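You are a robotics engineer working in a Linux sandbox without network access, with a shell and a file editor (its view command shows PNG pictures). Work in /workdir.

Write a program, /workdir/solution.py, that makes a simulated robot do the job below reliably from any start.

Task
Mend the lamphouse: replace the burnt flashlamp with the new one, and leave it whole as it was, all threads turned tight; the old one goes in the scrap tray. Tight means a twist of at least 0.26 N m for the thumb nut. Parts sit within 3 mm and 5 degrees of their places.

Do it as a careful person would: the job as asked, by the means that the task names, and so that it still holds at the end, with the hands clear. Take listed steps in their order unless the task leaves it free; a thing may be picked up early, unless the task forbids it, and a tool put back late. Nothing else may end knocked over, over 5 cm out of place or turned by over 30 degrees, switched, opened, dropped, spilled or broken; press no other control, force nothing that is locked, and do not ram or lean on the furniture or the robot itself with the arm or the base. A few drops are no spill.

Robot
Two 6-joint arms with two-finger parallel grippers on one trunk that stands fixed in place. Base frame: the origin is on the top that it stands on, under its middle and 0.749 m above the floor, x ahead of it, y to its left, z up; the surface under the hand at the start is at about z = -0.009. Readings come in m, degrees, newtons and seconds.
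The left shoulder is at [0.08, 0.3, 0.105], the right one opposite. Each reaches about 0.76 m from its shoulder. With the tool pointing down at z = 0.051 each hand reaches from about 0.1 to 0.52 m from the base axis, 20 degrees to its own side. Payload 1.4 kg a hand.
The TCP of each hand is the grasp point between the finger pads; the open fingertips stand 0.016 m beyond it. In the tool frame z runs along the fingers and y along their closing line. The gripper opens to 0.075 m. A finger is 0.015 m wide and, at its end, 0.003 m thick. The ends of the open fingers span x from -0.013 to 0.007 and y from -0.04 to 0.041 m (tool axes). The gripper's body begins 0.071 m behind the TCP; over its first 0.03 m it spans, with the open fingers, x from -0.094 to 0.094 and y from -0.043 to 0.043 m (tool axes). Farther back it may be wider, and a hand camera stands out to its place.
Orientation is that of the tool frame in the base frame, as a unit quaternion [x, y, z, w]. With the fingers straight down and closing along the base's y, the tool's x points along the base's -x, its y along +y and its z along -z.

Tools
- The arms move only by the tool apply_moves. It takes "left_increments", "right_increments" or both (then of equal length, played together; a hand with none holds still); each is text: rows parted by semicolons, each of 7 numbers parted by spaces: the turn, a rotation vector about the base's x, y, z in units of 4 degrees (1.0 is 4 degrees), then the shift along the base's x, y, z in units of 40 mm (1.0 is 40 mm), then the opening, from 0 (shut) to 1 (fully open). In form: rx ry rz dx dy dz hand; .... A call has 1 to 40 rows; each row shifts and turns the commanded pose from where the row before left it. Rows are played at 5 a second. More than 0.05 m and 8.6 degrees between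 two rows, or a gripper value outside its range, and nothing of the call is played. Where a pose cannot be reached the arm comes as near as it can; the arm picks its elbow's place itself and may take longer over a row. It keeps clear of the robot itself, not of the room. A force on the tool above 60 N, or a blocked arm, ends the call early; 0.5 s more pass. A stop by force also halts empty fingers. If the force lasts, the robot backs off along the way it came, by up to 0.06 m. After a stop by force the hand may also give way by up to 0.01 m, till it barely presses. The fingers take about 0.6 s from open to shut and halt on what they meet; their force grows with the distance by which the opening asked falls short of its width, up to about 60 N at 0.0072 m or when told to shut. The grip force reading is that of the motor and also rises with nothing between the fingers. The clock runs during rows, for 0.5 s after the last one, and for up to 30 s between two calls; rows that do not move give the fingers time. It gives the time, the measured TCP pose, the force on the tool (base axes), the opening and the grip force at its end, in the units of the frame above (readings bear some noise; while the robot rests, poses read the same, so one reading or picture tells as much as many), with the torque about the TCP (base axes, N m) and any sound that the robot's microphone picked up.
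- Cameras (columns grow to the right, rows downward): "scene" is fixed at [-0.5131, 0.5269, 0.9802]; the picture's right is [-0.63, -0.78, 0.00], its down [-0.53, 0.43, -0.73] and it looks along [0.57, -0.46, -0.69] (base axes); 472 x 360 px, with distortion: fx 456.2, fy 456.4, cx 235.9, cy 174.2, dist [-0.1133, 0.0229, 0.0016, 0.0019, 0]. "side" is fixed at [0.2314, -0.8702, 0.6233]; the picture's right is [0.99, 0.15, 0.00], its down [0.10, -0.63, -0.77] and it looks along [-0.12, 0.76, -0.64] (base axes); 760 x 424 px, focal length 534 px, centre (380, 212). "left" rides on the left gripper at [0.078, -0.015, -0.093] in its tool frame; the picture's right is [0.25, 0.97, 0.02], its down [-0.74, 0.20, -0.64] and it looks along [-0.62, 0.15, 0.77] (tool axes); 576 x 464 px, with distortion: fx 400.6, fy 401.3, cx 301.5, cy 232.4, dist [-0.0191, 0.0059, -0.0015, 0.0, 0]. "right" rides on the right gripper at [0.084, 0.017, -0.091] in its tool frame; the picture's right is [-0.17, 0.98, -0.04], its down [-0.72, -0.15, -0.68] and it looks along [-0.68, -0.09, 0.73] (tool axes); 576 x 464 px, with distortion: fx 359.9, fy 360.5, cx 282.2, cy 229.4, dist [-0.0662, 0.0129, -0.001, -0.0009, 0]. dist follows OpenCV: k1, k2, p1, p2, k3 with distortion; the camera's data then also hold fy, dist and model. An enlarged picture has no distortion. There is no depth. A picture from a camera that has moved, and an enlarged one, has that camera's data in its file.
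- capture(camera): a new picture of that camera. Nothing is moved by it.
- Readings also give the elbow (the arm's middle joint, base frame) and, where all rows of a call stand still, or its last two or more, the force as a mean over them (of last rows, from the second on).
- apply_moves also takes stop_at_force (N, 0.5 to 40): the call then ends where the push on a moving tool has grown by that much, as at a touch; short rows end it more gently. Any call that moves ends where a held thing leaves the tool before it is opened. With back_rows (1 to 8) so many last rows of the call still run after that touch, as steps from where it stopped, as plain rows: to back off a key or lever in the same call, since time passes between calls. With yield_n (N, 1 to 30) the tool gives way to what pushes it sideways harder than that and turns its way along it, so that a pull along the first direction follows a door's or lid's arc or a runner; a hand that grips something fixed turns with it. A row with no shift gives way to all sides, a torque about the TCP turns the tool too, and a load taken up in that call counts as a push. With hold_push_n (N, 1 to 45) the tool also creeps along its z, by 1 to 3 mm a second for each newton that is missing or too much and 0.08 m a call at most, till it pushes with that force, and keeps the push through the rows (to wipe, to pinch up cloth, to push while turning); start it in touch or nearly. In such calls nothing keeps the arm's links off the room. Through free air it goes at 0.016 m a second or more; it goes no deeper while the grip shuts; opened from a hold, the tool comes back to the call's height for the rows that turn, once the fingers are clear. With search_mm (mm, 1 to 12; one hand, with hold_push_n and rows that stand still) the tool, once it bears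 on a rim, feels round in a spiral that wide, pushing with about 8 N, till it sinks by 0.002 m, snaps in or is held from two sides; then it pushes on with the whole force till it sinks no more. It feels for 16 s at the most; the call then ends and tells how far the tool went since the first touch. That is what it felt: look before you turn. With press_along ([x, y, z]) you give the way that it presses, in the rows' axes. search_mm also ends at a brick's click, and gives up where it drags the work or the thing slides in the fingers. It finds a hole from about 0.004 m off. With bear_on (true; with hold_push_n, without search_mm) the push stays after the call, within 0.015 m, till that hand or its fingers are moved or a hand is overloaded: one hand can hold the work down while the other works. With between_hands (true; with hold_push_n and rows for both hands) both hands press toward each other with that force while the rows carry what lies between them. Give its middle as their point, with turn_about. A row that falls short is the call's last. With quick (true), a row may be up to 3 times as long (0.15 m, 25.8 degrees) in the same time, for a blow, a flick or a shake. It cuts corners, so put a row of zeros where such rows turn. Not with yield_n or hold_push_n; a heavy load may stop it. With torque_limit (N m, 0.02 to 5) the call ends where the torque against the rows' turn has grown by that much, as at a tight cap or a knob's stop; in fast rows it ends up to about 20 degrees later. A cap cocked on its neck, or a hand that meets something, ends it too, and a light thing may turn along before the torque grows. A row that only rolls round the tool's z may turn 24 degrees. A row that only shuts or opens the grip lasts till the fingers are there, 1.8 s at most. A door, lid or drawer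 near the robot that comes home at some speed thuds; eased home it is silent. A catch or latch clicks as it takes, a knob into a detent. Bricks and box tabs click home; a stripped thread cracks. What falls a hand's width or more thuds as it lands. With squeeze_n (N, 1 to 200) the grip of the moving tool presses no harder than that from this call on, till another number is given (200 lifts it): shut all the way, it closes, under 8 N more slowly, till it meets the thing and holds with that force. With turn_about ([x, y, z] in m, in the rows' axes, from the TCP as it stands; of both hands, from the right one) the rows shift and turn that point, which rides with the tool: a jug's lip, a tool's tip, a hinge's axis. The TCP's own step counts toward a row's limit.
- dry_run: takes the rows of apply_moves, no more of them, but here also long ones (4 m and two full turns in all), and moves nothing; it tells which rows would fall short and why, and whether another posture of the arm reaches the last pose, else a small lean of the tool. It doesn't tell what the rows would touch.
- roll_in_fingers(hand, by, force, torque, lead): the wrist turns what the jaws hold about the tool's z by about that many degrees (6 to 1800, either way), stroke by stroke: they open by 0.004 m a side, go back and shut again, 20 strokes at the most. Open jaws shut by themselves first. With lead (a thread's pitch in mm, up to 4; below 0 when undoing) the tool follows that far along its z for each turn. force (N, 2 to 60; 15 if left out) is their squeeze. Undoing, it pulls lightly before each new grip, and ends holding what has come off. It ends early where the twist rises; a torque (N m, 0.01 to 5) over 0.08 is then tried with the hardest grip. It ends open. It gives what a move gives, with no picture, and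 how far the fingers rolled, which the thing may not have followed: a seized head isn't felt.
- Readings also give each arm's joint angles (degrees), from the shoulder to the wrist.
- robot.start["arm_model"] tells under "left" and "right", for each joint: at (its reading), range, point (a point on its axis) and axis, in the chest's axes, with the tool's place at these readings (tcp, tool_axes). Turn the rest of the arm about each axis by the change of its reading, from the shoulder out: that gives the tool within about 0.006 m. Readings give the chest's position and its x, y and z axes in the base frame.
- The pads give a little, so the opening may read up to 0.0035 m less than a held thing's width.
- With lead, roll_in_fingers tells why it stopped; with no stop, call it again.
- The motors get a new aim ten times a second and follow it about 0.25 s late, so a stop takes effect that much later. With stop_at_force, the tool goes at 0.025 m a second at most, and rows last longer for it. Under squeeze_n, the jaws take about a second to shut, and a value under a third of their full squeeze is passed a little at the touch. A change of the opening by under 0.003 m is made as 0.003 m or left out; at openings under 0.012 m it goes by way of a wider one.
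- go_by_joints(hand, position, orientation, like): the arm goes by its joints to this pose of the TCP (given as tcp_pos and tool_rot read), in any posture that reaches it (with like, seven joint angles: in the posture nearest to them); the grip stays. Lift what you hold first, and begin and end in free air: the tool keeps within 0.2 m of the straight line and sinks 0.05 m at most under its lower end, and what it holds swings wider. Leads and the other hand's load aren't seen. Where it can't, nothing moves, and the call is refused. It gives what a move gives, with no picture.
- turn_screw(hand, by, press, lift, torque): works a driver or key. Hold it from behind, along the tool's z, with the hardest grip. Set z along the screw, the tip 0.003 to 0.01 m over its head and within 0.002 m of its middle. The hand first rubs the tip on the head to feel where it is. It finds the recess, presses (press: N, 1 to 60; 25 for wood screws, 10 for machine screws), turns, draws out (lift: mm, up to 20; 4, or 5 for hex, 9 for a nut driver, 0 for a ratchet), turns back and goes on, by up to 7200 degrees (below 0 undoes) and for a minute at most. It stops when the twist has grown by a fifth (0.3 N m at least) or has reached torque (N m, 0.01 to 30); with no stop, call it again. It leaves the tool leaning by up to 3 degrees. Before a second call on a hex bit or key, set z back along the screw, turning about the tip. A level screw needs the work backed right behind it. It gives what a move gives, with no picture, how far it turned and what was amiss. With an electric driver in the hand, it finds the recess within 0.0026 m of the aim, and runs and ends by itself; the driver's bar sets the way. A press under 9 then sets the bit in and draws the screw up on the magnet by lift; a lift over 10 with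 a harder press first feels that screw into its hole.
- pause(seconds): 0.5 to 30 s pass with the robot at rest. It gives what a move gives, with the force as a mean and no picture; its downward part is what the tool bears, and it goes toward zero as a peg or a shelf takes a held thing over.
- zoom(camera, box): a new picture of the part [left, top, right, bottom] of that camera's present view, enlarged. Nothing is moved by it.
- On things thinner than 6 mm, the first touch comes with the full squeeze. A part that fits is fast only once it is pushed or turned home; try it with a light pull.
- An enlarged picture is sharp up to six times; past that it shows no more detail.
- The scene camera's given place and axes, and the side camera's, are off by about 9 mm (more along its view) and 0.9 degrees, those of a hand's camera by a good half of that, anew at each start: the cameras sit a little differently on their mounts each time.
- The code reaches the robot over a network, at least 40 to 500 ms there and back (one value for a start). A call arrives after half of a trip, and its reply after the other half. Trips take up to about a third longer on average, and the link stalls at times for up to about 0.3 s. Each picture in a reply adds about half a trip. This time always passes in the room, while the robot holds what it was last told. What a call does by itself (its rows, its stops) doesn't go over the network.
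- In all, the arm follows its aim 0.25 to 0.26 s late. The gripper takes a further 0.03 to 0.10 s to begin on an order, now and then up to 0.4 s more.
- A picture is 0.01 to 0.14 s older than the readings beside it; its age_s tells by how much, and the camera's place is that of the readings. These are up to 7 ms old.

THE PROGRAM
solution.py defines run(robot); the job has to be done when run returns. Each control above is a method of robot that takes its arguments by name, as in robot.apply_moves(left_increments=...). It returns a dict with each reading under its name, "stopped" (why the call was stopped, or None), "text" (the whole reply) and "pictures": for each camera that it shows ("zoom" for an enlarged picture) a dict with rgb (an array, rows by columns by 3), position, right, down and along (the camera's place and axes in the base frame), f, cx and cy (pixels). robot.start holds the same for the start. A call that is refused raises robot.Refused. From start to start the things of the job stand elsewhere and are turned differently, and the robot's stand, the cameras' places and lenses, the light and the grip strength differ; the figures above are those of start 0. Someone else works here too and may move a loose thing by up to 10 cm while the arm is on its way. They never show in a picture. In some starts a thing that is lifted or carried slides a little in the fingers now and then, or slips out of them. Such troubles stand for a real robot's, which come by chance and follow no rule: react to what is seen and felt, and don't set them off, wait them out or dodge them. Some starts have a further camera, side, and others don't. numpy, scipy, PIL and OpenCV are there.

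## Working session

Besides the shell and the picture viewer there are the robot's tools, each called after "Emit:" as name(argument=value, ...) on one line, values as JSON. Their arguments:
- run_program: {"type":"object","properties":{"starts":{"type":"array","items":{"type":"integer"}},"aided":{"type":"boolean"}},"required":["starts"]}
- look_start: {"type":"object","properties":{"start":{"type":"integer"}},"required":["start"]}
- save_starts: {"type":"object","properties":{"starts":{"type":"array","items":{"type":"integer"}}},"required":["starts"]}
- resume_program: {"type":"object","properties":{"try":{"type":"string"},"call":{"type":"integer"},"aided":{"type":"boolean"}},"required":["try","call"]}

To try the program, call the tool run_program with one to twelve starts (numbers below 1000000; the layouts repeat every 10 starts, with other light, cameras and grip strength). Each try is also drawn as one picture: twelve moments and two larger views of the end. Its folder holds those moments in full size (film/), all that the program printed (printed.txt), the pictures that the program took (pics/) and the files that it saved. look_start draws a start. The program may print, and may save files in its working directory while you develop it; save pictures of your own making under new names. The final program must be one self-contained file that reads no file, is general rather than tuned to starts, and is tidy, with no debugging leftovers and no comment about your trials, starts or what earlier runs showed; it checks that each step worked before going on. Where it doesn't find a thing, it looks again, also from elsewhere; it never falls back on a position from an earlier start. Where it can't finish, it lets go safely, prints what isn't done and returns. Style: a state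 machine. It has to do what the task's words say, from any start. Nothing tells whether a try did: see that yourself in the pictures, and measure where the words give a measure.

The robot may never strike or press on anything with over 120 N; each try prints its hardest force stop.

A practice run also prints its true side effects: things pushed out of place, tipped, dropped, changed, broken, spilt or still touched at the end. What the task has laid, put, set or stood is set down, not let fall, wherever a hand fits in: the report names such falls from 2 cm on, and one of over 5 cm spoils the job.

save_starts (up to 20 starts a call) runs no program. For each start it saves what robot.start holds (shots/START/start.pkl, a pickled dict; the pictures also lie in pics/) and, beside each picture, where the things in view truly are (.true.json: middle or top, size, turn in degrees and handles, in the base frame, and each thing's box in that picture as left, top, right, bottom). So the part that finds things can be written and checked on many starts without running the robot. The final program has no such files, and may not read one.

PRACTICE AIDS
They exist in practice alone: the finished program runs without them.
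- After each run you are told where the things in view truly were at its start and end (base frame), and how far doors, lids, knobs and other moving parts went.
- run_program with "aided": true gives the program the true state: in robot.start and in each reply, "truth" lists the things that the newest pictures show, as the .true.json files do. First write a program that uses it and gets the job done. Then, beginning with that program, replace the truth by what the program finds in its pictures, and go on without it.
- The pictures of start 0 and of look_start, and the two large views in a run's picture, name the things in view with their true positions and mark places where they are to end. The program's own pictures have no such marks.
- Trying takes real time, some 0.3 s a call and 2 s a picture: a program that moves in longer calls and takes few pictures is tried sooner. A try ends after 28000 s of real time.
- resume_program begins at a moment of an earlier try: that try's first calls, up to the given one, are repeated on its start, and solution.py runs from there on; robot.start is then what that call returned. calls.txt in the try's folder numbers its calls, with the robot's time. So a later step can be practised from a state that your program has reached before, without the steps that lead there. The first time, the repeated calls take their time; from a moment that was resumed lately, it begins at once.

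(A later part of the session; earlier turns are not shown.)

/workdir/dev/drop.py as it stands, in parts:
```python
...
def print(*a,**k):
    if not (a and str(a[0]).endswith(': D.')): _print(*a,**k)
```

```bash
cd /workdir
cat dev/dr.sh; ls runs/026_start55 | head -30; ls runs/026_start55/film; cat src/55_view.py; cat src/40_belief.py
```

```text
for d in /workdir/runs/$1; do echo "== ${d##*/}"; grep -E "DROP|study|tip_back|TROUBLE|Error" $d/dbg.txt | grep -v "TROUBLE D$" | sed -E 's/ +/ /g; s/ [0-9]+s\]/]/; s/_?thumb_? ?nut//; s/reflector.//; s/\.( |\])/\1/g; s/at \[[^]]*\] //; s/\[ /[/g' | cut -c1-90 | tr '\n' ';'; echo; done
calls.txt
dbg.txt
film
film.png
log.pkl
o0007l.jpg
o0009l.jpg
o0011r.jpg
o0013r.jpg
o0018l.jpg
o0018r.jpg
o0018s.jpg
o0025l.jpg
o0026l.jpg
o0033r.jpg
o0034r.jpg
o0041l.jpg
o0042l.jpg
o0046l.jpg
o0047l.jpg
o0051l.jpg
o0052l.jpg
o0056l.jpg
o0057l.jpg
o0061l.jpg
o0063l.jpg
o0065l.jpg
o0069l.jpg
o0071l.jpg
o0073l.jpg
00_0s.png
01_29s.png
02_74s.png
03_111s.png
04_160s.png
05_223s.png
06_356s.png
07_467s.png
08_601s.png
09_691s.png
10_768s.png
11_828s.png
# ----------------------------------------------------------------------------- seeking things in a picture

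CELL = 0.004
CHART = np.stack(np.meshgrid(np.arange(-0.1, 0.55, CELL), np.arange(-0.65, 0.65, CELL), 0, indexing="ij"), -1)[:, :, 0]


def peaks(score, least, size, count=3):
    """The indices of the highest summits."""
    at = np.argwhere((score == ndimage.maximum_filter(score, size)) & (score > least))
    return at[np.argsort(-score[tuple(at.T)])[:count]]


class View:
    """A picture, read as a chart of the table."""

    def __init__(self, room, camera, points=None):
        self.room, self.camera, self.picture = room, camera, camera.shoot(points)

    def chart(self, height, skip=()):
        """The colours at this height over the table, and where nothing known but skip hides them."""
        T = self.camera.pose()
        points = apply(self.room.belief.pose(), CHART + height * EZ)
        local = apply(inv(T), points)
        pixels = self.picture.project(local)
        shown = self.picture.shows(pixels) & (local[..., 2] > 0.03)
        rays, distance = unit(local[shown]), norm(local[shown])
        screens = [(thing.solid, inv(T) @ thing.placed()) for thing in self.room.screens(skip)]
        clear = first_hit(screens, rays)[0] > distance + 0.03
        for arm in [arm for arm in self.room.arms if arm is not self.camera.arm]:
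            for centre in apply(inv(T), np.vstack([arm.limb(arm.q, link, 8) for link in (1, 2)])):
                along = np.clip(rays @ centre, 0, distance)
                clear &= centre @ centre - along * (2 * rays @ centre - along) > 0.045 ** 2
        shown[shown] = clear
        return self.picture.colours(pixels), shown

    def bare(self):
        """Where the chart shows the bare table."""
        rgb, shown = self.chart(0)
        shown &= self.room.outside(CHART, self.room.things) < 0
        if shown.sum() < 500:
            return np.zeros_like(shown)
        tone = np.log((rgb + 5) / (np.percentile(rgb[shown], 60, axis=0) + 5))
        rough = ndimage.morphological_gradient(tone.mean(-1), 3)
        return shown & (np.ptp(tone, axis=-1) < 0.2) & (np.abs(tone.mean(-1) + 0.15) < 0.5) & (rough < 0.3)

    def guesses(self, thing):
        """Scores and poses on the table where the picture shows something like the thing's mark."""
        if thing.mark is None:
            return self.leaflet_guesses()
        stuff, length, width, height = thing.mark
        rgb, shown = self.chart(height * MM, self.room.pile(thing))
        like = looks_like(rgb, stuff) * shown
        if stuff in (PLAIN, DARK):
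            around = cv2.medianBlur(np.clip(rgb, 0, 255).astype(np.uint8), 15).astype(float)
            like *= ramp(norm(rgb - around) / (norm(around) + 10), 0.06, 0.2 if stuff == PLAIN else 0.5)
        yaws = thing.heading + np.arange(-90, 90, 6) * DEG
        patch = np.moveaxis(np.mgrid[-30:31, -30:31, 0:1], 0, -1)[:, :, 0] * CELL / MM
        score = []
        for yaw in yaws:
            beyond = (np.abs(patch @ rot(EZ * yaw))[..., :2] - np.array([length, width]) * thing.scale() / 2).max(-1)
            inside, ring = ramp(beyond, 2, -2), (beyond > 7) & (beyond < 18)
            score.append((cv2.filter2D(like, -1, 1.4 * inside - ring) - cv2.filter2D(0.4 * shown, -1, inside))
                         / inside.sum())
        best = np.max(score, 0)
        return [(best[i, j], flat(CHART[i, j] + thing.lift(), yaws[np.array(score)[:, i, j].argmax()]))
                for i, j in peaks(best, 0.12, 9)]

    def leaflet_guesses(self):
        """Scores and poses on the table where the picture shows something like the leaflet's print."""
        back = inv(self.camera.pose()) @ self.room.belief.pose()
        square = 0.015 * self.picture.focal[0] / norm(apply(back, (0.35, 0, 0.1)))
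        grey = self.picture.rgb.min(2) + 10
        ink = 1 - grey / cv2.morphologyEx(grey, cv2.MORPH_CLOSE, np.ones((int(4.5 * square),) * 2))
        if self.camera.arm:
            ink[self.room.blind_spots(self.camera.arm)] = 0.1
        ink = cv2.GaussianBlur(ink, (0, 0), 0.35 * square)
        printed = np.float32([[int(digit) for digit in row] for row in LEAFLET_INK.replace(".", "0").split()])
        printed = cv2.resize(printed, None, fx=2, fy=2)
        across, yaws, ranges = np.arange(-700, 700, 7.5), np.arange(-134, -45, 4) * DEG, np.arange(0.2, 0.52, 0.012)
        strip = on_leaflet(across, np.arange(296, 0, -7.5)[:, None]) * MM
        score = np.zeros((len(yaws), len(ranges), len(across) - printed.shape[1] + 1))
        for i, j in np.ndindex(score.shape[:2]):
            T = back @ spin(EZ, yaws[i]) @ pose(EY * ranges[j])
            if inv(T)[1, 3] < 0:
                pixels = self.picture.project(apply(T, strip)).astype(np.float32)
                seen = cv2.remap(ink, pixels, None, cv2.INTER_LINEAR, borderValue=0.1)
                score[i, j] = cv2.matchTemplate(seen, printed, cv2.TM_CCOEFF_NORMED)[0]
        return [(score[i, j, k], spin(EZ, yaws[i]) @ pose(((across[k] + 206) * MM, ranges[j], 0)))
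                for i, j, k in peaks(score, 0.35, 5)]


# ----------------------------------------------------------------------------- what the robot believes

class Belief:
    """One Kalman filter over the errors of arms and cameras, the parts' scale and the things' poses."""

    def __init__(self):
        self.x, self.P = np.zeros(0), np.zeros((0, 0))
        self.random = np.random.default_rng(0)
        self.table_slot = self.add([0.008])

    def add(self, sigma):
        slot = slice(len(self.x), len(self.x) + len(sigma))
        self.x, self.P = np.pad(self.x, (0, len(sigma))), np.pad(self.P, (0, len(sigma)))
        self.loosen(slot, sigma)
        return slot

    def loosen(self, slot, sigma, keep=1.0):
        """Keeps that share of what is known of a slot, and adds doubt."""
        self.x, self.P = self.x.copy(), self.P.copy()
        self.x[slot] *= keep
        self.P[slot] *= keep
        self.P[:, slot] *= keep
        self.P[slot, slot] += np.diag(np.square(sigma))

    def value(self, slot, x=None):
        return (self.x if x is None else x)[..., slot]

    def pose(self, x=None):
        """The frame of the table's top."""
        return pose(EZ * (self.value(self.table_slot, x) - 0.007))

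    def match(self, picture, camera, things, screens, within):
        """Fits the things' edges to those within that distance. Nothing is believed until the Match is accepted."""
        def seen(x, which):
            back = inv(camera.pose(x))
            return np.array([back @ thing.placed(x) for thing in which])

        def outlines(x):
            placed = list(zip([thing.solid for thing in things + screens], seen(x, things + screens)))
            return [Outline(picture, solid, T, placed) for solid, T in placed[:len(things)]]

        root = np.linalg.cholesky(self.P + 1e-14 * np.eye(len(self.x)))
        z, reach = np.zeros(len(self.x)), None
        while True:
            x = self.x + root @ z
            lines = outlines(x)
            shown = [k for k, line in enumerate(lines) if line.count]
            if sum(line.count for line in lines) < 12:
                return Match(self, things, lines)
            changes = np.moveaxis(seen(x + 1e-3 * root.T, things) - seen(x, things)[:, None], 1, -1)[:, :3] / 1e-3
            slopes = np.vstack([lines[k].slopes(changes[k]) for k in shown])
            blur = np.mean([lines[k].blur for k in shown])
            widest = np.clip(within * picture.focal[0] / np.median(norm(lines[shown[0]].points)), 8, 80)
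            reach = reach / 2.2 if reach else np.clip(2.5 * np.percentile(norm(slopes), 85), 6 * blur, widest)
            for k in shown:
                lines[k].search(max(reach, 3 * blur))
            place, strength, weight = [np.concatenate([getattr(lines[k], name) for k in shown])
                                       for name in ("place", "strength", "weight")]
            ways = np.linalg.eigh(slopes.T @ slopes)[1][:, -6 * len(shown):]
            slopes = slopes @ ways
            starts = self.random.normal(size=(int(2 * reach) if reach > 4 * blur else 0, ways.shape[1]))
            starts *= np.minimum(1.2, 0.4 * reach / np.sqrt(np.square(starts @ slopes.T).mean(1)))[:, None]
            step, trust = align(slopes, place, strength, weight, -z @ ways,
                                np.vstack([np.zeros(ways.shape[1]), starts]),
                                np.geomspace(max(reach / 4, blur), max(reach / 25, blur), 14))
            z = z + ways @ step
            if reach < 3 * blur:
                break
        x = self.x + root @ z
        known = ways @ ((slopes.T * (0.5 * trust / blur ** 2)) @ slopes) @ ways.T
        return Match(self, things, outlines(x), x, root @ np.linalg.solve(np.eye(len(z)) + known, root.T), norm(z))


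class Match:
    """A fit to one picture: the belief it leads to, and which of the expected edges were found."""

    def __init__(self, belief, things, lines, x=None, P=None, surprise=0.0):
        self.belief, self.lines, self.x, self.P, self.surprise = belief, lines, x, P, surprise
        self.tally = {thing: np.zeros((2, 2)) for thing in things}
        for thing, line in zip(things, lines):
            if line.count and x is not None:
                groups = np.stack([line.lengthwise, ~line.lengthwise], 1)
                self.tally[thing] = np.array([line.weight * line.support(), line.weight]) @ groups

    def count(self, *things):
        """The edges found and expected, each lengthwise and crosswise."""
        return sum(self.tally[thing] for thing in things or self.tally)

    def share(self, *things):
        found, expected = self.count(*things)
        return ((found + 3 * found.sum() / (expected.sum() + 0.5)) / (expected + 3)).min()

    def merit(self):
        found, expected = self.count().sum(1)
        return 2 * found - expected

    def beats(self, other, share):
        """Whether it finds clearly more edges than another fit does."""
        return self.merit() > other.merit() + 2 + share * min(self.count()[1].sum(), 30)

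    def good(self, least):
        return self.share() >= least and self.surprise < 7

    def accept(self):
        self.belief.x, self.belief.P = self.x, (self.P + self.P.T) / 2


class Thing:
    """A solid whose pose is known against a parent: the table, another thing or a hand.

    Without a parent it has yet to be found. size is the slot of its scale. Its mark is the patch
    of colour by which it is sought: stuff, length, width and height over the table in mm. It is
    sought within a quarter turn of its heading. On the table it lies in one of its rests: turned
    by a yaw, and tipped about its own x by a tilt."""

    def __init__(self, belief, name, solid, size, mark=None):
        self.belief, self.name, self.solid, self.size, self.mark = belief, name, solid, size, mark
        self.parent, self.base, self.heading = None, np.eye(4), -TURN / 4
        self.rests, self.tilt = [(0, 0)], 0
        self.slot = belief.add(spread(1, 1))

    def put(self, parent, base, sigma):
        """Against another thing, base is given at scale 1."""
        self.parent, self.base = parent, base
        self.belief.loosen(self.slot, sigma, keep=0)

    def doubt(self, shift, turn):
        self.belief.loosen(self.slot, spread(shift, turn))

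    def scales(self, x=None):
        return np.ones(3) + self.belief.value(self.size, x)

    def scale(self):
        return self.scales().mean()

    def spot(self, base, x=None):
        """The pose in the room of a place on this thing."""
        return self.pose(x) @ pose(self.scales(x) * base[..., :3, 3], base[..., :3, :3])

    def pose(self, x=None):
        origin = self.parent.spot(self.base, x) if isinstance(self.parent, Thing) else self.parent.pose(x) @ self.base
        return origin @ nudge(self.belief.value(self.slot, x)) @ self.tipped(self.tilt * (self.parent is self.belief))

    def middle(self):
        return np.mean(self.solid.bounds(), 0) * self.scale()

    def tipped(self, tilt):
        """Its pose on the table at this tilt, against the pose in which it would stand there."""
        if not tilt:
            return np.eye(4)
        T = spin(EX, tilt) @ pose(-self.middle())
        return raised(T, -apply(T, self.solid.corners * self.scale())[:, 2].min())

    def placed(self, x=None):
        """The map from the solid's own measures into the room."""
        return self.pose(x) @ pose(R=self.scales(x)[..., None] * np.eye(3))

    def rim(self, step=0.015):
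        return apply(self.placed(), self.solid.frame(step))

    def distance(self, points):
        return self.solid.distance(apply(np.linalg.inv(self.placed()), points)) * self.scale()

    def lift(self):
        """How far over the table its frame is when it lies there."""
        return max(-self.solid.bounds()[0][2], 0) * EZ

    def lowest(self):
        """The thing at the bottom of the pile that this one is in."""
        return self.parent.lowest() if isinstance(self.parent, Thing) else self


class Part(Thing):
    """A thing that the hands take, by its width and with the fingertips at the height tips.

    It belongs at seat on the lamphouse, and is guided for the last way down, which is entry.
    sway tells how much it tends to shift and tip between the fingers. Its heaves are the ways to
    tip it back: the hand's yaw against it, the hand's lean as it grips, and how far it can turn."""

    def __init__(self, *described, seat, entry, width, tips, squeeze, sway=1.0, round_about=False):
        super().__init__(*described)
        self.seat, self.entry, self.width, self.tips, self.squeeze = pose(seat), entry, width, tips, squeeze
        self.turns = spin(EZ, np.linspace(0, TURN, 18 if round_about else 2, endpoint=False))
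        self.sway, self.haunts, self.heaves = sway, [], []

    def opening(self):
        return self.width * self.scale() + 0.015


class Camera:
    """A camera on an arm or in the room, whose given place is a little off."""

    def __init__(self, robot, belief, name, arm=None):
        self.robot, self.belief, self.name, self.arm = robot, belief, name, arm
        self.lens = Picture(robot.capture(camera=name)["pictures"][name])
        self.mount = inv(arm.read_pose(arm.q)) @ self.lens.given if arm else self.lens.given
        self.slot = belief.add(spread((4, 4, 6), 0.3) if arm else spread((7, 7, 12), 0.9))

    def pose(self, x=None, q=None):
        bracket = self.arm.pose(x, q) @ inv(Arm.TO_FINGERS) if self.arm else np.eye(4)
        return bracket @ self.mount @ nudge(self.belief.value(self.slot, x))

    def shoot(self, points=None):
        """A new picture, enlarged around these points of the room if there are any."""
        if points is None:
            data = self.robot.capture(camera=self.name)["pictures"][self.name]
        else:
            size = self.lens.size
            pixels = np.clip(self.lens.project(apply(inv(self.pose()), points)), 0, size)
            half = size / 2 * np.clip(((np.ptp(pixels, axis=0) + 30) / size).max(), 1 / 6, 0.9)
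            middle = np.clip((pixels.min(0) + pixels.max(0)) / 2, half, size - half)
            box = [int(v) for v in (*(middle - half), *(middle + half))]
            data = self.robot.zoom(camera=self.name, box=box)["pictures"]["zoom"]
        picture = Picture(data, self.lens.gain)
        if self.arm:
            self.arm.note(picture.given @ inv(self.mount))
        return picture
```

```bash
cd /workdir && bash dev/dr.sh '026*' | cut -c1-900; cat dev/mont.py; python3 -c "
from PIL import Image
print(Image.open('runs/026_start55/film/11_828s.png').size, Image.open('runs/026_start55/film.png').size)"
```

```text
== 026_start50
[219] DROP first  [295 -350 171];[237] study R first -> False tilt 180 TRUE tilt 90 d [41 -44 -7];[254] study R first -> False tilt 90 TRUE tilt 0 d [134 18 8];[271] study R first -> False tilt 90 TRUE tilt 90 d [-25 48 -1];[295] study R first -> False tilt 0 TRUE tilt 0 d [-132 -106 2];[317] study R first -> False tilt 41 TRUE tilt 90 d [60 2 -4];[344] study R first -> False tilt 0 TRUE tilt 0 d [-94 -107 2];[344] TROUBLE the first  is nowhere to be seen;[366] study L first -> False tilt 41 TRUE tilt 90 d [223 555 -4];[398] study R first -> False tilt 0 TRUE tilt 0 d [-126 -106 3];[418] study L first -> False tilt 90 TRUE tilt 90 d [-147 690 -1];[446] study L first -> False tilt 41 TRUE tilt 90 d [53 707 -4];[463] study L first -> False tilt 41 TRUE tilt 90 d [-243 470 -4];[473] TROUBLE the first  is nowhere to be seen;[495] study L first -> False tilt 41 TRUE tilt 90 d [226 551 -4];[51
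== 026_start51
[35] study L lamphouse -> True tilt 0 TRUE tilt 0 d [-3 -3 -2];[61] study L lamp_cradle -> True tilt 0 TRUE tilt 0 d [-5 -6 1];[417] DROP burnt flashlamp [193 195 85];[428] study L burnt_flashlamp -> True tilt 0 TRUE tilt 118 d [-33 -11 -15];[429] TROUBLE no hand can bring the burnt flashlamp there;[431] TROUBLE no hand can bring the burnt flashlamp there;[433] TROUBLE no hand can bring the burnt flashlamp there;[435] TROUBLE no hand can bring the burnt flashlamp there;
== 026_start52
[256] DROP first  [221 236 86];[274] study L first -> False tilt 41 TRUE tilt 180 d [-108 -142 5];[291] study L first -> True tilt 180 TRUE tilt 180 d [7 2 2];[482] TROUBLE the right hand was stopped: stopped in row 6 (right hand): the held thing le;[498] study R hood -> False tilt 180 TRUE tilt 11 d [-36 2 -11];[515] study R hood -> False tilt -90 TRUE tilt 11 d [0 -4 -8];[544] study R hood -> False tilt 0 TRUE tilt 11 d [13 -22 -11];[566] study R hood -> False tilt 90 TRUE tilt 11 d [64 -61 -8];[581] TROUBLE the hood is nowhere to be seen;[606] study R hood -> False tilt 90 TRUE tilt 11 d [40 1 -8];[623] study R hood -> False tilt 90 TRUE tilt 11 d [-0 1 -8];[647] study R hood -> False tilt 0 TRUE tilt 11 d [1 -11 -11];[687] TROUBLE the hood is nowhere to be seen;[709] study R hood -> False tilt 0 TRUE tilt 11 d [39 4 -11];[726] study R hood -> False tilt 90 TRUE tilt 11 d [-5 -4 -8];[
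== 026_start53
[52] study L lamp_cradle -> True tilt 0 TRUE tilt 0 d [4 -0 1];[194] DROP second  [318 360 79];[212] study L second -> False tilt 0 TRUE tilt 0 d [48 181 0];[229] study L second -> True tilt 0 TRUE tilt 0 d [6 0 -0];[572] DROP first  [223 230 115];[585] study L first -> False tilt 0 TRUE tilt 0 d [-83 21 82];[597] study L first -> False tilt 180 TRUE tilt 0 d [-57 29 -0];[614] study L first -> True tilt 180 TRUE tilt 180 d [7 1 0];[615] tip_back first;[643] TROUBLE the left hand can't reach;[646] tip_back first;[694] study L first -> True tilt 0 TRUE tilt 0 d [3 1 0];
== 026_start55
[280] DROP clamp plate [203 157 130];[293] study L clamp_plate -> False tilt 0 TRUE tilt 20 d [-6 23 -58];[340] TROUBLE the clamp plate is nowhere to be seen;[404] TROUBLE the clamp plate is nowhere to be seen;[468] TROUBLE the clamp plate is nowhere to be seen;[526] TROUBLE the clamp plate is nowhere to be seen;[590] TROUBLE the clamp plate is nowhere to be seen;[654] TROUBLE the clamp plate is nowhere to be seen;
== 026_start56
[154] DROP second  [274 325 115];[171] study L second -> True tilt 0 at [280 355 2];[399] DROP new flashlamp [260 206 128];[412] study L new_flashlamp -> False tilt 0 at [258 197 -1];[425] study L new_flashlamp -> False tilt 0 at [267 272 -1];[438] study L new_flashlamp -> False tilt 0 at [304 203 -1];[458] study L new_flashlamp -> False tilt 0 at [-6 270 -1];[471] study L new_flashlamp -> False tilt 0 at [292 173 -1];[489] study L new_flashlamp -> False tilt 0 at [395 360 -1];[502] study L new_flashlamp -> False tilt 0 at [298 83 -1];[515] study L new_flashlamp -> False tilt 0 at [309 122 -1];[515] TROUBLE the new flashlamp is nowhere to be seen;[537] study L new_flashlamp -> False tilt 0 at [-19 260 -1];[553] study R new_flashlamp -> False tilt 0 at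 [-77 -54 -1];[573] study L new_flashlamp -> False tilt 0 at [13 479 -1];[586] study L new_flashlamp -> False tilt 0 at [300 132 -1];[602] 
== 026_start57
[47] study L lamp_cradle -> True tilt 0 TRUE tilt 0 d [8 3 0];[304] DROP clamp plate [221 180 154];[317] study L clamp_plate -> False tilt 0 TRUE tilt 38 d [14 74 -12];[364] TROUBLE the clamp plate is nowhere to be seen;[425] TROUBLE the clamp plate is nowhere to be seen;[486] TROUBLE the clamp plate is nowhere to be seen;[550] TROUBLE the clamp plate is nowhere to be seen;[614] TROUBLE the clamp plate is nowhere to be seen;[678] TROUBLE the clamp plate is nowhere to be seen;
== 026_start58
[34] study L lamphouse -> True tilt 0 TRUE tilt 0 d [-4 3 1];[180] DROP second  [256 203 116];[197] study L second -> False tilt 41 TRUE tilt 40 d [4 -119 2];[214] study L second -> True tilt 41 TRUE tilt 40 d [-9 9 3];[462] DROP hood [210 211 132];[479] study L hood -> False tilt 0 TRUE tilt 5 d [2 -17 -4];[496] study L hood -> False tilt 0 TRUE tilt 5 d [-12 6 -4];[513] study L hood -> False tilt -90 TRUE tilt 5 d [-59 62 -1];[537] study R hood -> False tilt 90 TRUE tilt 5 d [276 -551 -1];[572] study L hood -> False tilt 90 TRUE tilt 5 d [353 104 -1];[577] TROUBLE the hood is nowhere to be seen;[602] study L hood -> False tilt 0 TRUE tilt 5 d [-19 14 -4];[622] study R hood -> False tilt 180 TRUE tilt 5 d [272 -547 -4];[646] study R hood -> False tilt 90 TRUE tilt 5 d [325 -551 -1];[663] study R hood -> False tilt -90 TRUE tilt 5 d [223 -484 -1];[691] study R hood -> False tilt 0 TRUE t
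== 026_start59
[256] DROP clamp plate [293 296 121];[269] study L clamp_plate -> False tilt 0 TRUE tilt 121 d [-44 19 -16];[316] TROUBLE the clamp plate is nowhere to be seen;[377] TROUBLE the clamp plate is nowhere to be seen;[432] TROUBLE the clamp plate is nowhere to be seen;[493] TROUBLE the clamp plate is nowhere to be seen;[551] TROUBLE the clamp plate is nowhere to be seen;[609] TROUBLE the clamp plate is nowhere to be seen;
== 026_start60
[327] DROP burnt flashlamp [271 -262 104];[343] study R burnt_flashlamp -> True tilt 0 TRUE tilt 128 d [-3 -6 -13];[378] TROUBLE the burnt flashlamp came down on something;[388] TROUBLE the burnt flashlamp came down on something;[398] TROUBLE the burnt flashlamp came down on something;[408] TROUBLE the burnt flashlamp came down on something;[418] TROUBLE the burnt flashlamp came down on something;[427] TROUBLE the burnt flashlamp came down on something;
== 026_start62
[176] DROP second  [163 -175 54];[195] study R second -> True tilt 0 TRUE tilt 0 d [1 -3 3];[323] TROUBLE the right hand was stopped: stopped in row 13 (right hand): the held thing l;[338] study R hood -> False tilt 0 TRUE tilt 0 d [14 -26 2];[355] study R hood -> True tilt 0 TRUE tilt 0 d [-1 -2 2];[444] TROUBLE no hand can bring the hood there;[447] TROUBLE no hand can bring the hood there;[449] TROUBLE no hand can bring the hood there;[451] TROUBLE no hand can bring the hood there;[453] TROUBLE no hand can bring the hood there;
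== 026_start63
[317] DROP hood [256 110 94];[335] study L hood -> False tilt 90 TRUE tilt 0 d [5 2 6];[347] study L hood -> True tilt 0 TRUE tilt 0 d [25 -1 2];[468] study L hood -> False tilt 0 TRUE tilt 0 d [6 1 3];[497] study R hood -> False tilt 90 TRUE tilt 0 d [265 -467 6];[525] TROUBLE the hood is nowhere to be seen;[547] study R hood -> False tilt 90 TRUE tilt 0 d [246 -452 6];[570] study R hood -> False tilt 0 TRUE tilt 0 d [298 -463 3];[594] study R hood -> False tilt 180 TRUE tilt 0 d [266 -282 3];[640] study L hood -> True tilt 0 TRUE tilt 0 d [5 2 3];[656] DROP hood [238 160 107];[673] study L hood -> False tilt 180 TRUE tilt 0 d [-27 -25 3];[690] study L hood -> True tilt 0 TRUE tilt 0 d [6 1 3];
import sys
from PIL import Image, ImageDraw
out=sys.argv[1]; n=int(sys.argv[2]); fs=sys.argv[3:]
ims=[Image.open(f).convert('RGB') for f in fs]
w=max(i.width for i in ims);h=max(i.height for i in ims)
im=Image.new('RGB',(w*n,h*((len(ims)+n-1)//n)))
for k,i in enumerate(ims):
    ImageDraw.Draw(i).text((3,3),'/'.join(fs[k].split('/')[-3:]),fill=(255,255,0))
    im.paste(i,((k%n)*w,(k//n)*h))
im.save(out)
(640, 400) (1280, 1000)
```

```bash
cd /workdir && cat dev/multi.py; rm -f view/m.png; python3 dev/multi.py 3 0.75 026_start50:237 026_start51:428 026_start52:515 026_start55:293 026_start57:317 026_start58:496 026_start59:269 026_start60:343 026_start62:355 026_start56:412 026_start63:468 026_start60:378; cat dev/hooks.py
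```

```text
# python3 dev/multi.py ncols scale run:call ...
from pics import *
from viz import sheet
ims=[]; cache={}; k=float(sys.argv[2])
for a in sys.argv[3:]:
    r,n=a.split(':'); n=int(n)
    if r not in cache: cache[r]=load(r)[2]
    f=cache[r]; n=min(f,key=lambda m:abs(m-n)); im=cv2.resize(cv2.imread(f[n])[:,:,::-1],(int(576*k),int(464*k)),interpolation=cv2.INTER_AREA).copy(); cv2.putText(im,f'{r[-2:]}:{n}',(3,14),0,.5,(255,0,0)); ims.append(im)
sheet(ims,int(sys.argv[1]),'/workdir/view/m.png')
# ---- dev hooks
import pickle as _pk, time as _tm, os as _os, zlib as _zl, base64 as _b64, traceback as _tb, functools as _ft
np.set_printoptions(precision=1,suppress=True,linewidth=200)
LOG=[]; DBG=open(_os.environ.get('DBG','dbg.txt'),'w'); NCALL=[0]; T0=_tm.time(); SIM=[0]; DEPTH=[0]; JOB=[None]; BLOB=None; STOP=None; OVERLAY=[None]
def dbg(*a):
    print(f'[{NCALL[0]} {SIM[0]:.0f}s]'+' '*DEPTH[0],*a,file=DBG,flush=True)
def _slim(r):
    r=dict(r); r.pop('text',None)
    if r.get('pictures'): r['pictures']={c:{k:v for k,v in d.items() if k!='rgb'} for c,d in r['pictures'].items()}
    return r
class Rec:
    def __init__(s,robot):
        s.r=robot; s.start=robot.start; s.Refused=robot.Refused; s.last=dict(robot.start); LOG.append(('start',{},_slim(robot.start)))
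    def __getattr__(s,name):
        if name.startswith('__'): raise AttributeError(name)
        def f(**kw):
            try: r=getattr(s.r,name)(**kw)
            except s.Refused as e:
                NCALL[0]+=1; dbg('REFUSED',name,e); LOG.append((name,kw,{'refused':str(e)})); raise
            NCALL[0]+=1; LOG.append((name,kw,_slim(r))); s.last.update(r); SIM[0]=r.get('time_s',SIM[0])
            odd={k:v for k,v in r.items() if not k.startswith(('left_','right_','chest','truth','text','pictures','time_s','taken')) and v and 'joints allow' not in k}
            if odd and not (name=='dry_run' and not any('short' in k for k in odd)): dbg('!',name,str(odd)[:230])
            return r
        return f
def dump(): _pk.dump(LOG,open('log.pkl','wb')); dbg('real s',int(_tm.time()-T0),'cpu',int(_tm.process_time()))
def truth(robot,name): return [t for t in robot.last.get('truth',[]) if t['name']==name]
def _name(a):
    if isinstance(a,Arm): return a.side[0].upper()
    if isinstance(a,Thing): return a.name.replace(' ','_')
    if isinstance(a,Belief): return 'table'
    if isinstance(a,(bool,np.bool_)): return str(a)
    if isinstance(a,(float,int,np.floating)): return '%.4g'%a
    return ''
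def _trace(cls,*names,after=None):
    for n in names:
        raw=cls.__dict__[n]; fn=raw.__func__ if isinstance(raw,staticmethod) else raw
        def w(*a,_fn=fn,_n=n,**k):
            if not after: dbg(_n,*[x for x in map(_name,a) if x])
            DEPTH[0]+=1
            try: r=_fn(*a,**k)
            except Trouble as e:
                if not getattr(e,'told',0): dbg('TROUBLE',e); e.told=1
                raise
            finally: DEPTH[0]-=1
            if after: dbg(_n,*[x for x in map(_name,a) if x],'->',_name(r),after(r,*a,**k))
            return r
        setattr(cls,n,staticmethod(w) if isinstance(raw,staticmethod) else w)
_mm=lambda d:np.round(d/spread(1,1),1)
_match=Belief.match
def _m(self,picture,camera,things,screens,within):
    m=_match(self,picture,camera,things,screens,within)
    tag=' '.join(f'{t.name.split()[-1][-5:]}={m.share(t):.2f}/{m.count(t)[1].sum():.0f}' for t in things if m.count(t)[1].sum()>0)
    d=np.zeros(6) if m.x is None else offset(inv(things[0].pose())@camera.pose()@pose((0,0,.13)),inv(things[0].pose(m.x))@camera.pose(m.x)@pose((0,0,.13)))/spread(1,1)
    dbg(f'~fit {camera.name} {m.share():.2f} z={m.surprise:.1f} d={np.linalg.norm(d[:3]):.1f}mm/{np.linalg.norm(d[3:]):.1f} |',tag)
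    if OVERLAY[0]: OVERLAY[0](picture,m,tag)
    elif m.x is not None and not _os.environ.get('DBG'):
        d=picture.__dict__.setdefault('fits',{}); key=things[0].name
        if key not in d or m.merit()>d[key][0]+3:
            d[key]=(m.merit(),[(o.pixels,o.support()) for o in m.lines if o.count],tag); im=np.clip(picture.rgb,0,255).astype(np.uint8)
            for _,ls,_ in d.values():
                for px,su in ls:
                    for p,v in zip(px,su): cv2.circle(im,tuple(int(round(x*8)) for x in p),6,(0,255,0) if v>0.2 else (255,0,255),-1,cv2.LINE_AA,3)
            cv2.putText(im,f'{NCALL[0]} '+' '.join(v[2] for v in d.values()),(3,12),0,0.38,(255,255,0),1)
            cv2.imwrite(f'o{NCALL[0]:04d}{camera.name[0]}.jpg',im[:,:,::-1],[cv2.IMWRITE_JPEG_QUALITY,85])
    return m
Belief.match=_m
_trace(Eyes,'overview','inspect','acquaint','find','survey','take_vantage')
_trace(Eyes,'spot',after=lambda r,s,v,t,*a:(t.pose()[:3,3]/MM,round(bearing(t.pose()[:,0])/DEG)) if r else '')
_trace(Room,'go','rest')
_trace(Hands,'approach','refind','straddle','pick','lay','insert','release','back_off','place','bring','set_aside')
_trace(Hands,'clasp',after=lambda r,s,a,p:'gap %.1f of %.1f'%(a.gap/MM,p.width*p.scale()/MM))
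_trace(Hands,'adopt',after=lambda r,s,a,p,t,h:f'hold {_mm(offset(spin(EX,np.pi),a.hold()))} q {a.q/DEG}')
_trace(Hands,'draw_up',after=lambda r,s,a,*x,**k:'push %.1f'%a.push())
_trace(Hands,'touch_down',after=lambda r,a,t:f'push {a.push():.1f} off {_mm(offset(t,a.pose()))}')
_trace(Hands,'wriggle',after=lambda r,a,*x,**k:f'z {a.pose()[2,3]/MM:.1f}')
_trace(Arm,'settle',after=lambda r,a,t,**k:_mm(offset(t,a.pose())))
_trace(Spanner,'undo','run_down','draw_to','regrip','loosen')
_trace(Spanner,'let_go',after=lambda r,s:'')
_trace(Hands,'seek','tip_back','let_sink')
def _tr(t,rb):
    ts=truth(rb,TRUE.get(t.name,t.name)); c=apply(t.pose(),t.middle())
    b=min(ts,key=lambda u:norm(u['centre']-c)) if ts else None
    return f"tilt {t.tilt/DEG:.0f} at {np.round(c/MM)}"+(f" TRUE tilt {b['tilt']} d {np.round((c-b['centre'])/MM)}" if b else '')
_trace(Eyes,'study',after=lambda r,s,a,t:_tr(t,a.robot))
_trace(Spanner,'alone','braced',after=lambda r,s,*a:f'{s.arm.side} {s.low/DEG:.0f}..{s.high/DEG:.0f}')
_trace(Spanner,'turn',after=lambda r,s,*a,**k:f'{r} angle {s.angle/DEG:.0f} h {s.height()/MM:.2f} tw {s.twist():.2f} ({s.torques()[0]:.2f} {s.torques()[1]:.2f}) gap {s.arm.gap/MM:.1f} off {_mm(offset(s.tool(s.angle),s.arm.pose()))[:5]} F {np.array(s.arm.robot.last[s.arm.side+"_force"]).round().astype(int)}')
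class _P(_pk.Pickler):
    def persistent_id(s,o):
        if isinstance(o,Rec): return 'robot'
        if isinstance(o,np.ndarray) and o.ndim==3 and o.dtype==np.float32 and o.size>1e5: return 'nothing'
        if isinstance(o,type) and globals().get(o.__name__) is o and o.__module__==Belief.__module__: return o.__name__
def save_state(obj,name):
    with open(name,'wb') as f: _P(f).dump(obj)
def load_state(robot,raw):
    import io
    class U(_pk.Unpickler):
        def persistent_load(s,k): return robot if k=='robot' else None if k=='nothing' else globals()[k]
    return U(io.BytesIO(raw)).load()
TRUE={'lamphouse':'lamphouse body','first thumb nut':'thumb nut','second thumb nut':'thumb nut'}
def compare(job):
    out=[]
    for t in job.room.known([job.room.stand]):
        c=apply(t.placed(),np.mean(t.solid.bounds(),0)); ts=truth(job.robot,TRUE.get(t.name,t.name))
        if ts:
            b=min(ts,key=lambda u:norm(u['centre']-c)); out.append('%s %s'%(t.name.split()[-1][-5:],np.round((c-b['centre'])/MM).astype(int))+(' tilt%d'%b['tilt'] if b['tilt'] and 'flash' not in t.name else ''))
    if out: dbg('ERR',' '.join(out))
class _Stop(BaseException): pass
_step=Job.step
def _s(self):
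    if STOP is not None and self.state>=STOP: raise _Stop
    DEPTH[0]=0; compare(self); dbg('=====',self.state,self.STATES[self.state][0],'failures',self.failures,'scale %.3f'%self.room.body.scale())
    if not _os.environ.get('DBG'): save_state(self,f'state{NCALL[0]}.pkl')
    return _step(self)
Job.step=_s
def run(robot):
    robot=Rec(robot)
    try:
        JOB[0]=load_state(robot,_zl.decompress(_b64.b64decode(BLOB))) if BLOB else Job(robot)
        JOB[0].run()
    except _Stop: pass
    except Exception: dbg(_tb.format_exc()); print(_tb.format_exc()[-150:])
    finally:
        print('sim',SIM[0],'calls',NCALL[0],'real',int(_tm.time()-T0),'cpu',int(_tm.process_time()))
        if not _os.environ.get('DBG'): dump()
```

View /workdir/view/m.png

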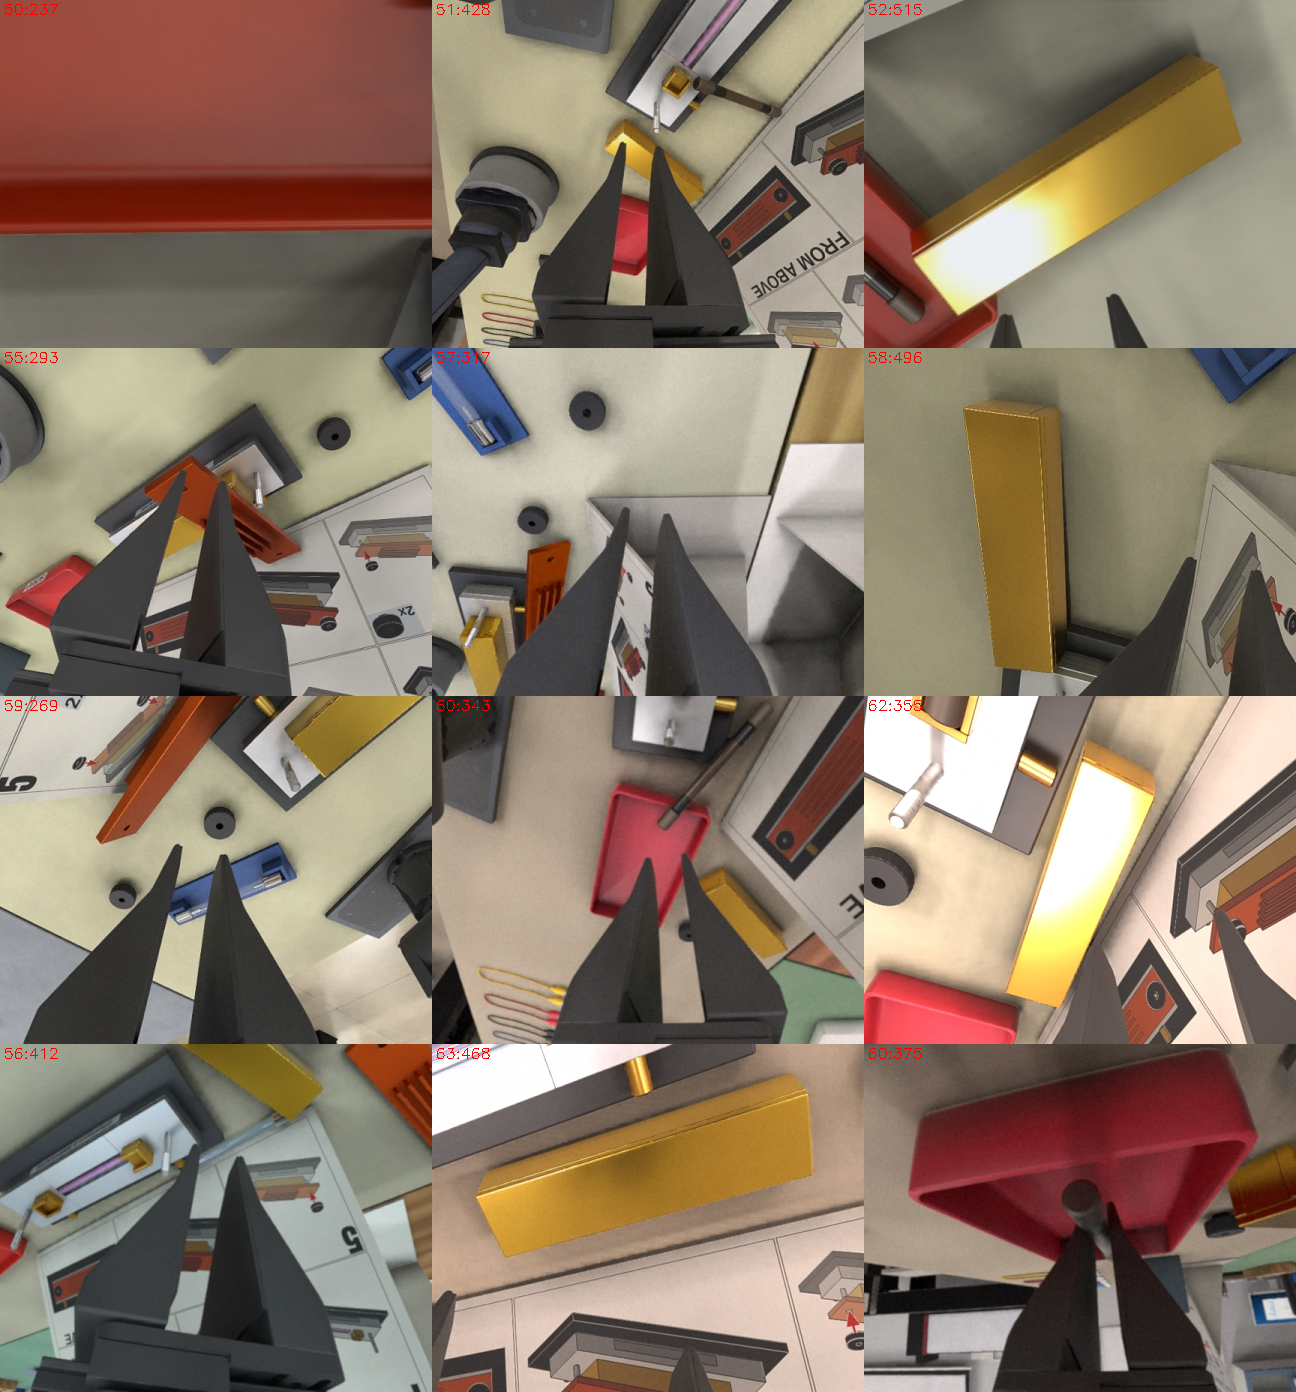

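```bash
cd /workdir && cat dev/t22.py dev/replay.py dev/off.py dev/pics.py dev/ed.py; ls cases; sed -n 1,118p src/10_geometry.py | grep -E "^def |^import|^from|^[A-Z]"; grep -n "def frame" -A10 src/20_solids.py; grep -n "def distance" -A10 src/20_solids.py
```

```text
from off import *
import io,os
LAB={40:{186:90,306:90,397:180,559:180,607:180},41:{197:41,374:90,446:0,608:90,658:0},42:{251:90,348:180},43:{233:180,329:90,413:90,539:90,583:90,632:0},45:{234:180,345:41,436:0,556:90},
46:{194:180,299:180,370:0,499:0,717:90,767:0},47:{215:180,341:0,466:90,591:180,1211:180},48:{223:180,335:180,428:0,535:0,592:0},49:{269:90},61:{447:90,534:90,684:0,892:41}}
if not os.path.exists('/workdir/cases/all.pkl'):
    import zlib; A=[]
    for s,d in LAB.items():
        got=pickle.load(open(f'/workdir/cases/025_start{s}.pkl','rb'))
        for i in range(0,len(got),3):
            if got[i+2][0] in d: A.append((s,got[i+2][0],d[got[i+2][0]],[(n,zlib.compress(b,1),dd,f) for n,b,dd,f in got[i:i+3]]))
        os.remove(f'/workdir/cases/025_start{s}.pkl')
    pickle.dump(A,open('/workdir/cases/all.pkl','wb'))
import zlib
A=pickle.load(open('/workdir/cases/all.pkl','rb'))
class U(pickle.Unpickler):
    def persistent_load(s,k): return None if k in('robot','nothing') else globals()[k]
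def case(e):
    n,b,d,f=e; eyes,thing,place,cam=U(io.BytesIO(zlib.decompress(b))).load()
    v=View.__new__(View); v.room=eyes.room; v.camera=cam; v.picture=Picture(dict(d,rgb=cv2.imread(f)[:,:,::-1]),cam.lens.gain)
    thing.solid=hood_shape() if 'hood' in thing.name else nut_shape()
    return eyes,thing,place,v
if __name__=='__main__':
    ims=[]
    for s,n,lab,es in A:
        if len(sys.argv)>2 and f'{s}:{n}' not in sys.argv[2:]: continue
        sh=[];me=[]
        for e in es:
            eyes,thing,place,v=case(e)
            if sys.argv[1] not in thing.name: break
            ms=list(eyes.try_rests(v,thing,place)); sh.append([m.share() for m in ms]); me.append([m.merit() for m in ms])
            ti=np.abs(np.round(thing.rests[:,1]/DEG)); k=max(np.flatnonzero(ti==lab),key=lambda k:ms[k].merit())
            if len(sys.argv)>2: ims.append(draw(v.picture,ms[k].lines,576/v.picture.size[0],label=f'{s}:{e[0]} {ms[k].share():.2f}'))
        else:
            sh=np.mean(sh,0); me=np.mean(me,0); ok=ti==lab
            print(s,n,'true',lab,'share %.2f vs %.2f (%d)'%(sh[ok].max(),sh[~ok].max(),ti[~ok][sh[~ok].argmax()]),'merit %.1f vs %.1f (%d)'%(me[ok].max(),me[~ok].max(),ti[~ok][me[~ok].argmax()]),me if len(me)<5 else '')
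    if ims: sheet(ims,3,'/workdir/view/m.png')
# python3 dev/replay.py run ncols call... : replays the run's own build offline, draws the last fit of each call
import os; os.environ['DBG']='/tmp/dbg.txt'
from pics import *
from viz import *
class Done(BaseException): pass
class Replay:
    class Refused(Exception): pass
    def __init__(s,L,files,n0,n,last): s.L,s.files,s.n0,s.n,s.end=L,files,n0,n,last; s.start=L[n-n0][2]
    def __getattr__(s,name):
        if name.startswith('__'): raise AttributeError(name)
        def f(**kw):
            s.n+=1
            if s.n>s.end or s.n-s.n0>=len(s.L): raise Done
            nm,k,r=s.L[s.n-s.n0]; assert nm==name,(s.n,nm,name)
            if 'refused' in r: raise s.Refused(r['refused'])
            r=dict(r)
            if r.get('pictures'): r['pictures']={c:dict(d,rgb=cv2.imread(s.files[s.n])[:,:,::-1]) for c,d in r['pictures'].items()}
            return r
        return f
def replay(run,first,last,overlay=None,new=False):
    run,L,files,n0=load(run); G={'__name__':'solution'}
    src=''.join(open(f).read() for f in sorted(glob.glob('/workdir/src/*.py'))+['/workdir/dev/hooks.py']) if new else open('/workdir/builds/%s.py'%os.path.basename(run)[:3]).read()
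    exec(compile(src,'build','exec'),G)
    st=max(n for n in (int(re.search(r'state(\d+)',f).group(1)) for f in glob.glob(run+'/state*.pkl')) if n<first)
    rb=G['Rec'](Replay(L,files,n0,st,last)); G['NCALL'][0]=st; job=G['load_state'](rb,open(f'{run}/state{st}.pkl','rb').read())
    if overlay: G['OVERLAY'][0]=lambda p,m,tag: overlay(G['NCALL'][0],p,m,tag)
    try: job.run()
    except Done: pass
    return G,job
if __name__=='__main__':
    want=list(map(int,sys.argv[3:])); got={}
    def ov(n,p,m,tag):
        if n in want and m.x is not None:
            key=list(m.tally)[0].name; d=got.setdefault((n,id(p)),{})
            if key not in d or m.merit()>d[key][3]+3: d[key]=(p,m.lines,tag,m.merit())
    if os.path.exists('/workdir/view/m.png'): os.remove('/workdir/view/m.png')
    allw=want
    for w in allw:
        want=[w]
        try: replay(sys.argv[1],w,w,ov,bool(os.environ.get('NEW')))
        except AssertionError as e: print('diverged',e)
    k=float(os.environ.get('K',1))
    sheet([draw(list(d.values())[0][0],[l for v in d.values() for l in v[1]],k*576/list(d.values())[0][0].size[0],label=f'{n} '+' '.join(v[2] for v in d.values())) for (n,_),d in got.items()],int(sys.argv[2]),'/workdir/view/m.png')
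import sys,glob,pickle,time,json
sys.path.insert(0,'/workdir/dev')
for f in sorted(glob.glob('/workdir/'+__import__('os').environ.get('SRC','src')+'/[1-9]*.py')): exec(compile(open(f).read(),f,'exec'))
from viz import *
np.set_printoptions(precision=2,suppress=True,linewidth=200)
def tru(s,name):
    for f in glob.glob(f'/workdir/shots/{s}/pics/*.true.json'):
        ts=[t for t in json.load(open(f))['things'] if t['name']==name and t['centre'][0]<.45]
        if ts: return ts[0]
def tpose(t): return flat((*t['centre'][:2],t['foot_top_z'][0]),t['yaw']*DEG)
# python3 dev/pics.py run ncols call... : montage of the program's pictures by my call number
import sys,glob,pickle,json,re,numpy as np,cv2
sys.path.insert(0,'/workdir/dev')
def load(run):
    run=glob.glob(f'/workdir/runs/{run}')[0]; L=pickle.load(open(run+'/log.pkl','rb'))
    fs=sorted(glob.glob(run+'/pics/*.png'),key=lambda f:int(re.search(r'/(\d+)_[a-z]+\.png',f).group(1)))
    js=[json.load(open(f[:-3]+'json')) for f in fs]; k=0; first=int(re.match(r'\[(\d+)',open(run+'/dbg.txt').read()).group(1)); n0=0 if first<=5 else first; files={}
    for n,(name,kw,r) in enumerate(L):
        for c,d in (r.get('pictures') or {}).items():
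            if not n: continue
            j=next((j for j in range(k,len(fs)) if fs[j].endswith(c+'.png') and np.allclose(js[j]['position'],d['position']) and js[j]['cx']==d['cx'] and js[j].get('age_s')==d.get('age_s')),None)
            if j is not None: files[n+n0]=fs[j]; k=j+1
    return run,L,files,n0
if __name__=='__main__':
    from viz import sheet
    run,L,files,n0=load(sys.argv[1]); ims=[]
    for n in map(int,sys.argv[3:]):
        n=min(files,key=lambda m:abs(m-n)); im=cv2.imread(files[n])[:,:,::-1].copy(); im=cv2.resize(im,(576,464)) if im.shape[1]>600 else im; cv2.putText(im,str(n),(3,14),0,.5,(255,255,0)); ims.append(im)
    sheet(ims,int(sys.argv[2]),'/workdir/view/m.png')
def sub(f,*pairs):
    import glob
    f=glob.glob('/workdir/src/'+f+'*')[0] if '/' not in f else f
    s=open(f).read()
    for a,b in zip(pairs[::2],pairs[1::2]):
        if isinstance(a,tuple):
            assert s.count(a[0])==1,(f,a[0],s.count(a[0])); i=s.index(a[0]); j=s.index(a[1],i+1) if a[1] else len(s); s=s[:i]+b+s[j:]
        else:
            assert s.count(a)==1,(f,a,s.count(a)); s=s.replace(a,b)
    open(f,'w').write(s)
all.pkl
import cv2
import numpy as np
from scipy import ndimage
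from scipy.sparse.csgraph import dijkstra
from scipy.spatial import ConvexHull
from scipy.spatial.distance import cdist
from scipy.spatial.transform import Rotation
MM = 0.001
DEG = np.pi / 180
TURN = 2 * np.pi
EX, EY, EZ = np.eye(3)
def rot(v):
def rotvec(R):
def pose(p=(0, 0, 0), R=np.eye(3)):
def inv(T):
def nudge(d):
def offset(A, B):
def apply(T, points):
def spin(axis, angle):
def flat(p, yaw):
def downward(p, yaw):
def raised(T, height):
def spun_like(T, axis, model):
def between(A, B, shift, turn=7 * DEG):
def bearing(v):
def wrap(angle, period=TURN):
def norm(v):
def unit(v):
def ramp(x, low, high):
def combinations(*choices):
def spread(shift, turn):
106:    def frame(self, step=0.015):
107-        """Points around the lower and the upper rim of the bounding box."""
108-        low, high = self.bounds()
109-        x, y = [np.linspace(low[k], high[k], int((high[k] - low[k]) / step) + 2) for k in (0, 1)]
110-        z = low[2], high[2]
111-        return np.hstack([combinations(x, y[[0, -1]], z), combinations(x[[0, -1]], y[1:-1], z)]).T
112-
113-    def hit(self, eye, rays):
114-        """How far each ray from the eye goes till it meets this solid, and the stuff it meets."""
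115-        nearest, met = np.full(len(rays), np.inf), np.full(len(rays), ROOM)
116-        walls = (np.array(self.bounds())[:, None] - eye) / (rays + 1e-12)
126:    def distance(self, points):
127-        """At least how far points are from this solid; below zero inside it."""
128-        low, high = self.bounds()
129-        distance = norm(np.maximum(np.maximum(low - points, points - high), 0))
130-        near = distance < 0.09
131-        if near.any():
132-            close = points[near].T
133-            least = np.min([(planes[:, :3] @ close + planes[:, 3:]).max(0) for planes, _ in self.pieces], 0)
134-            distance[near] = np.where(distance[near] > 0, np.maximum(least, distance[near]), least)
135-        return distance
136-
```

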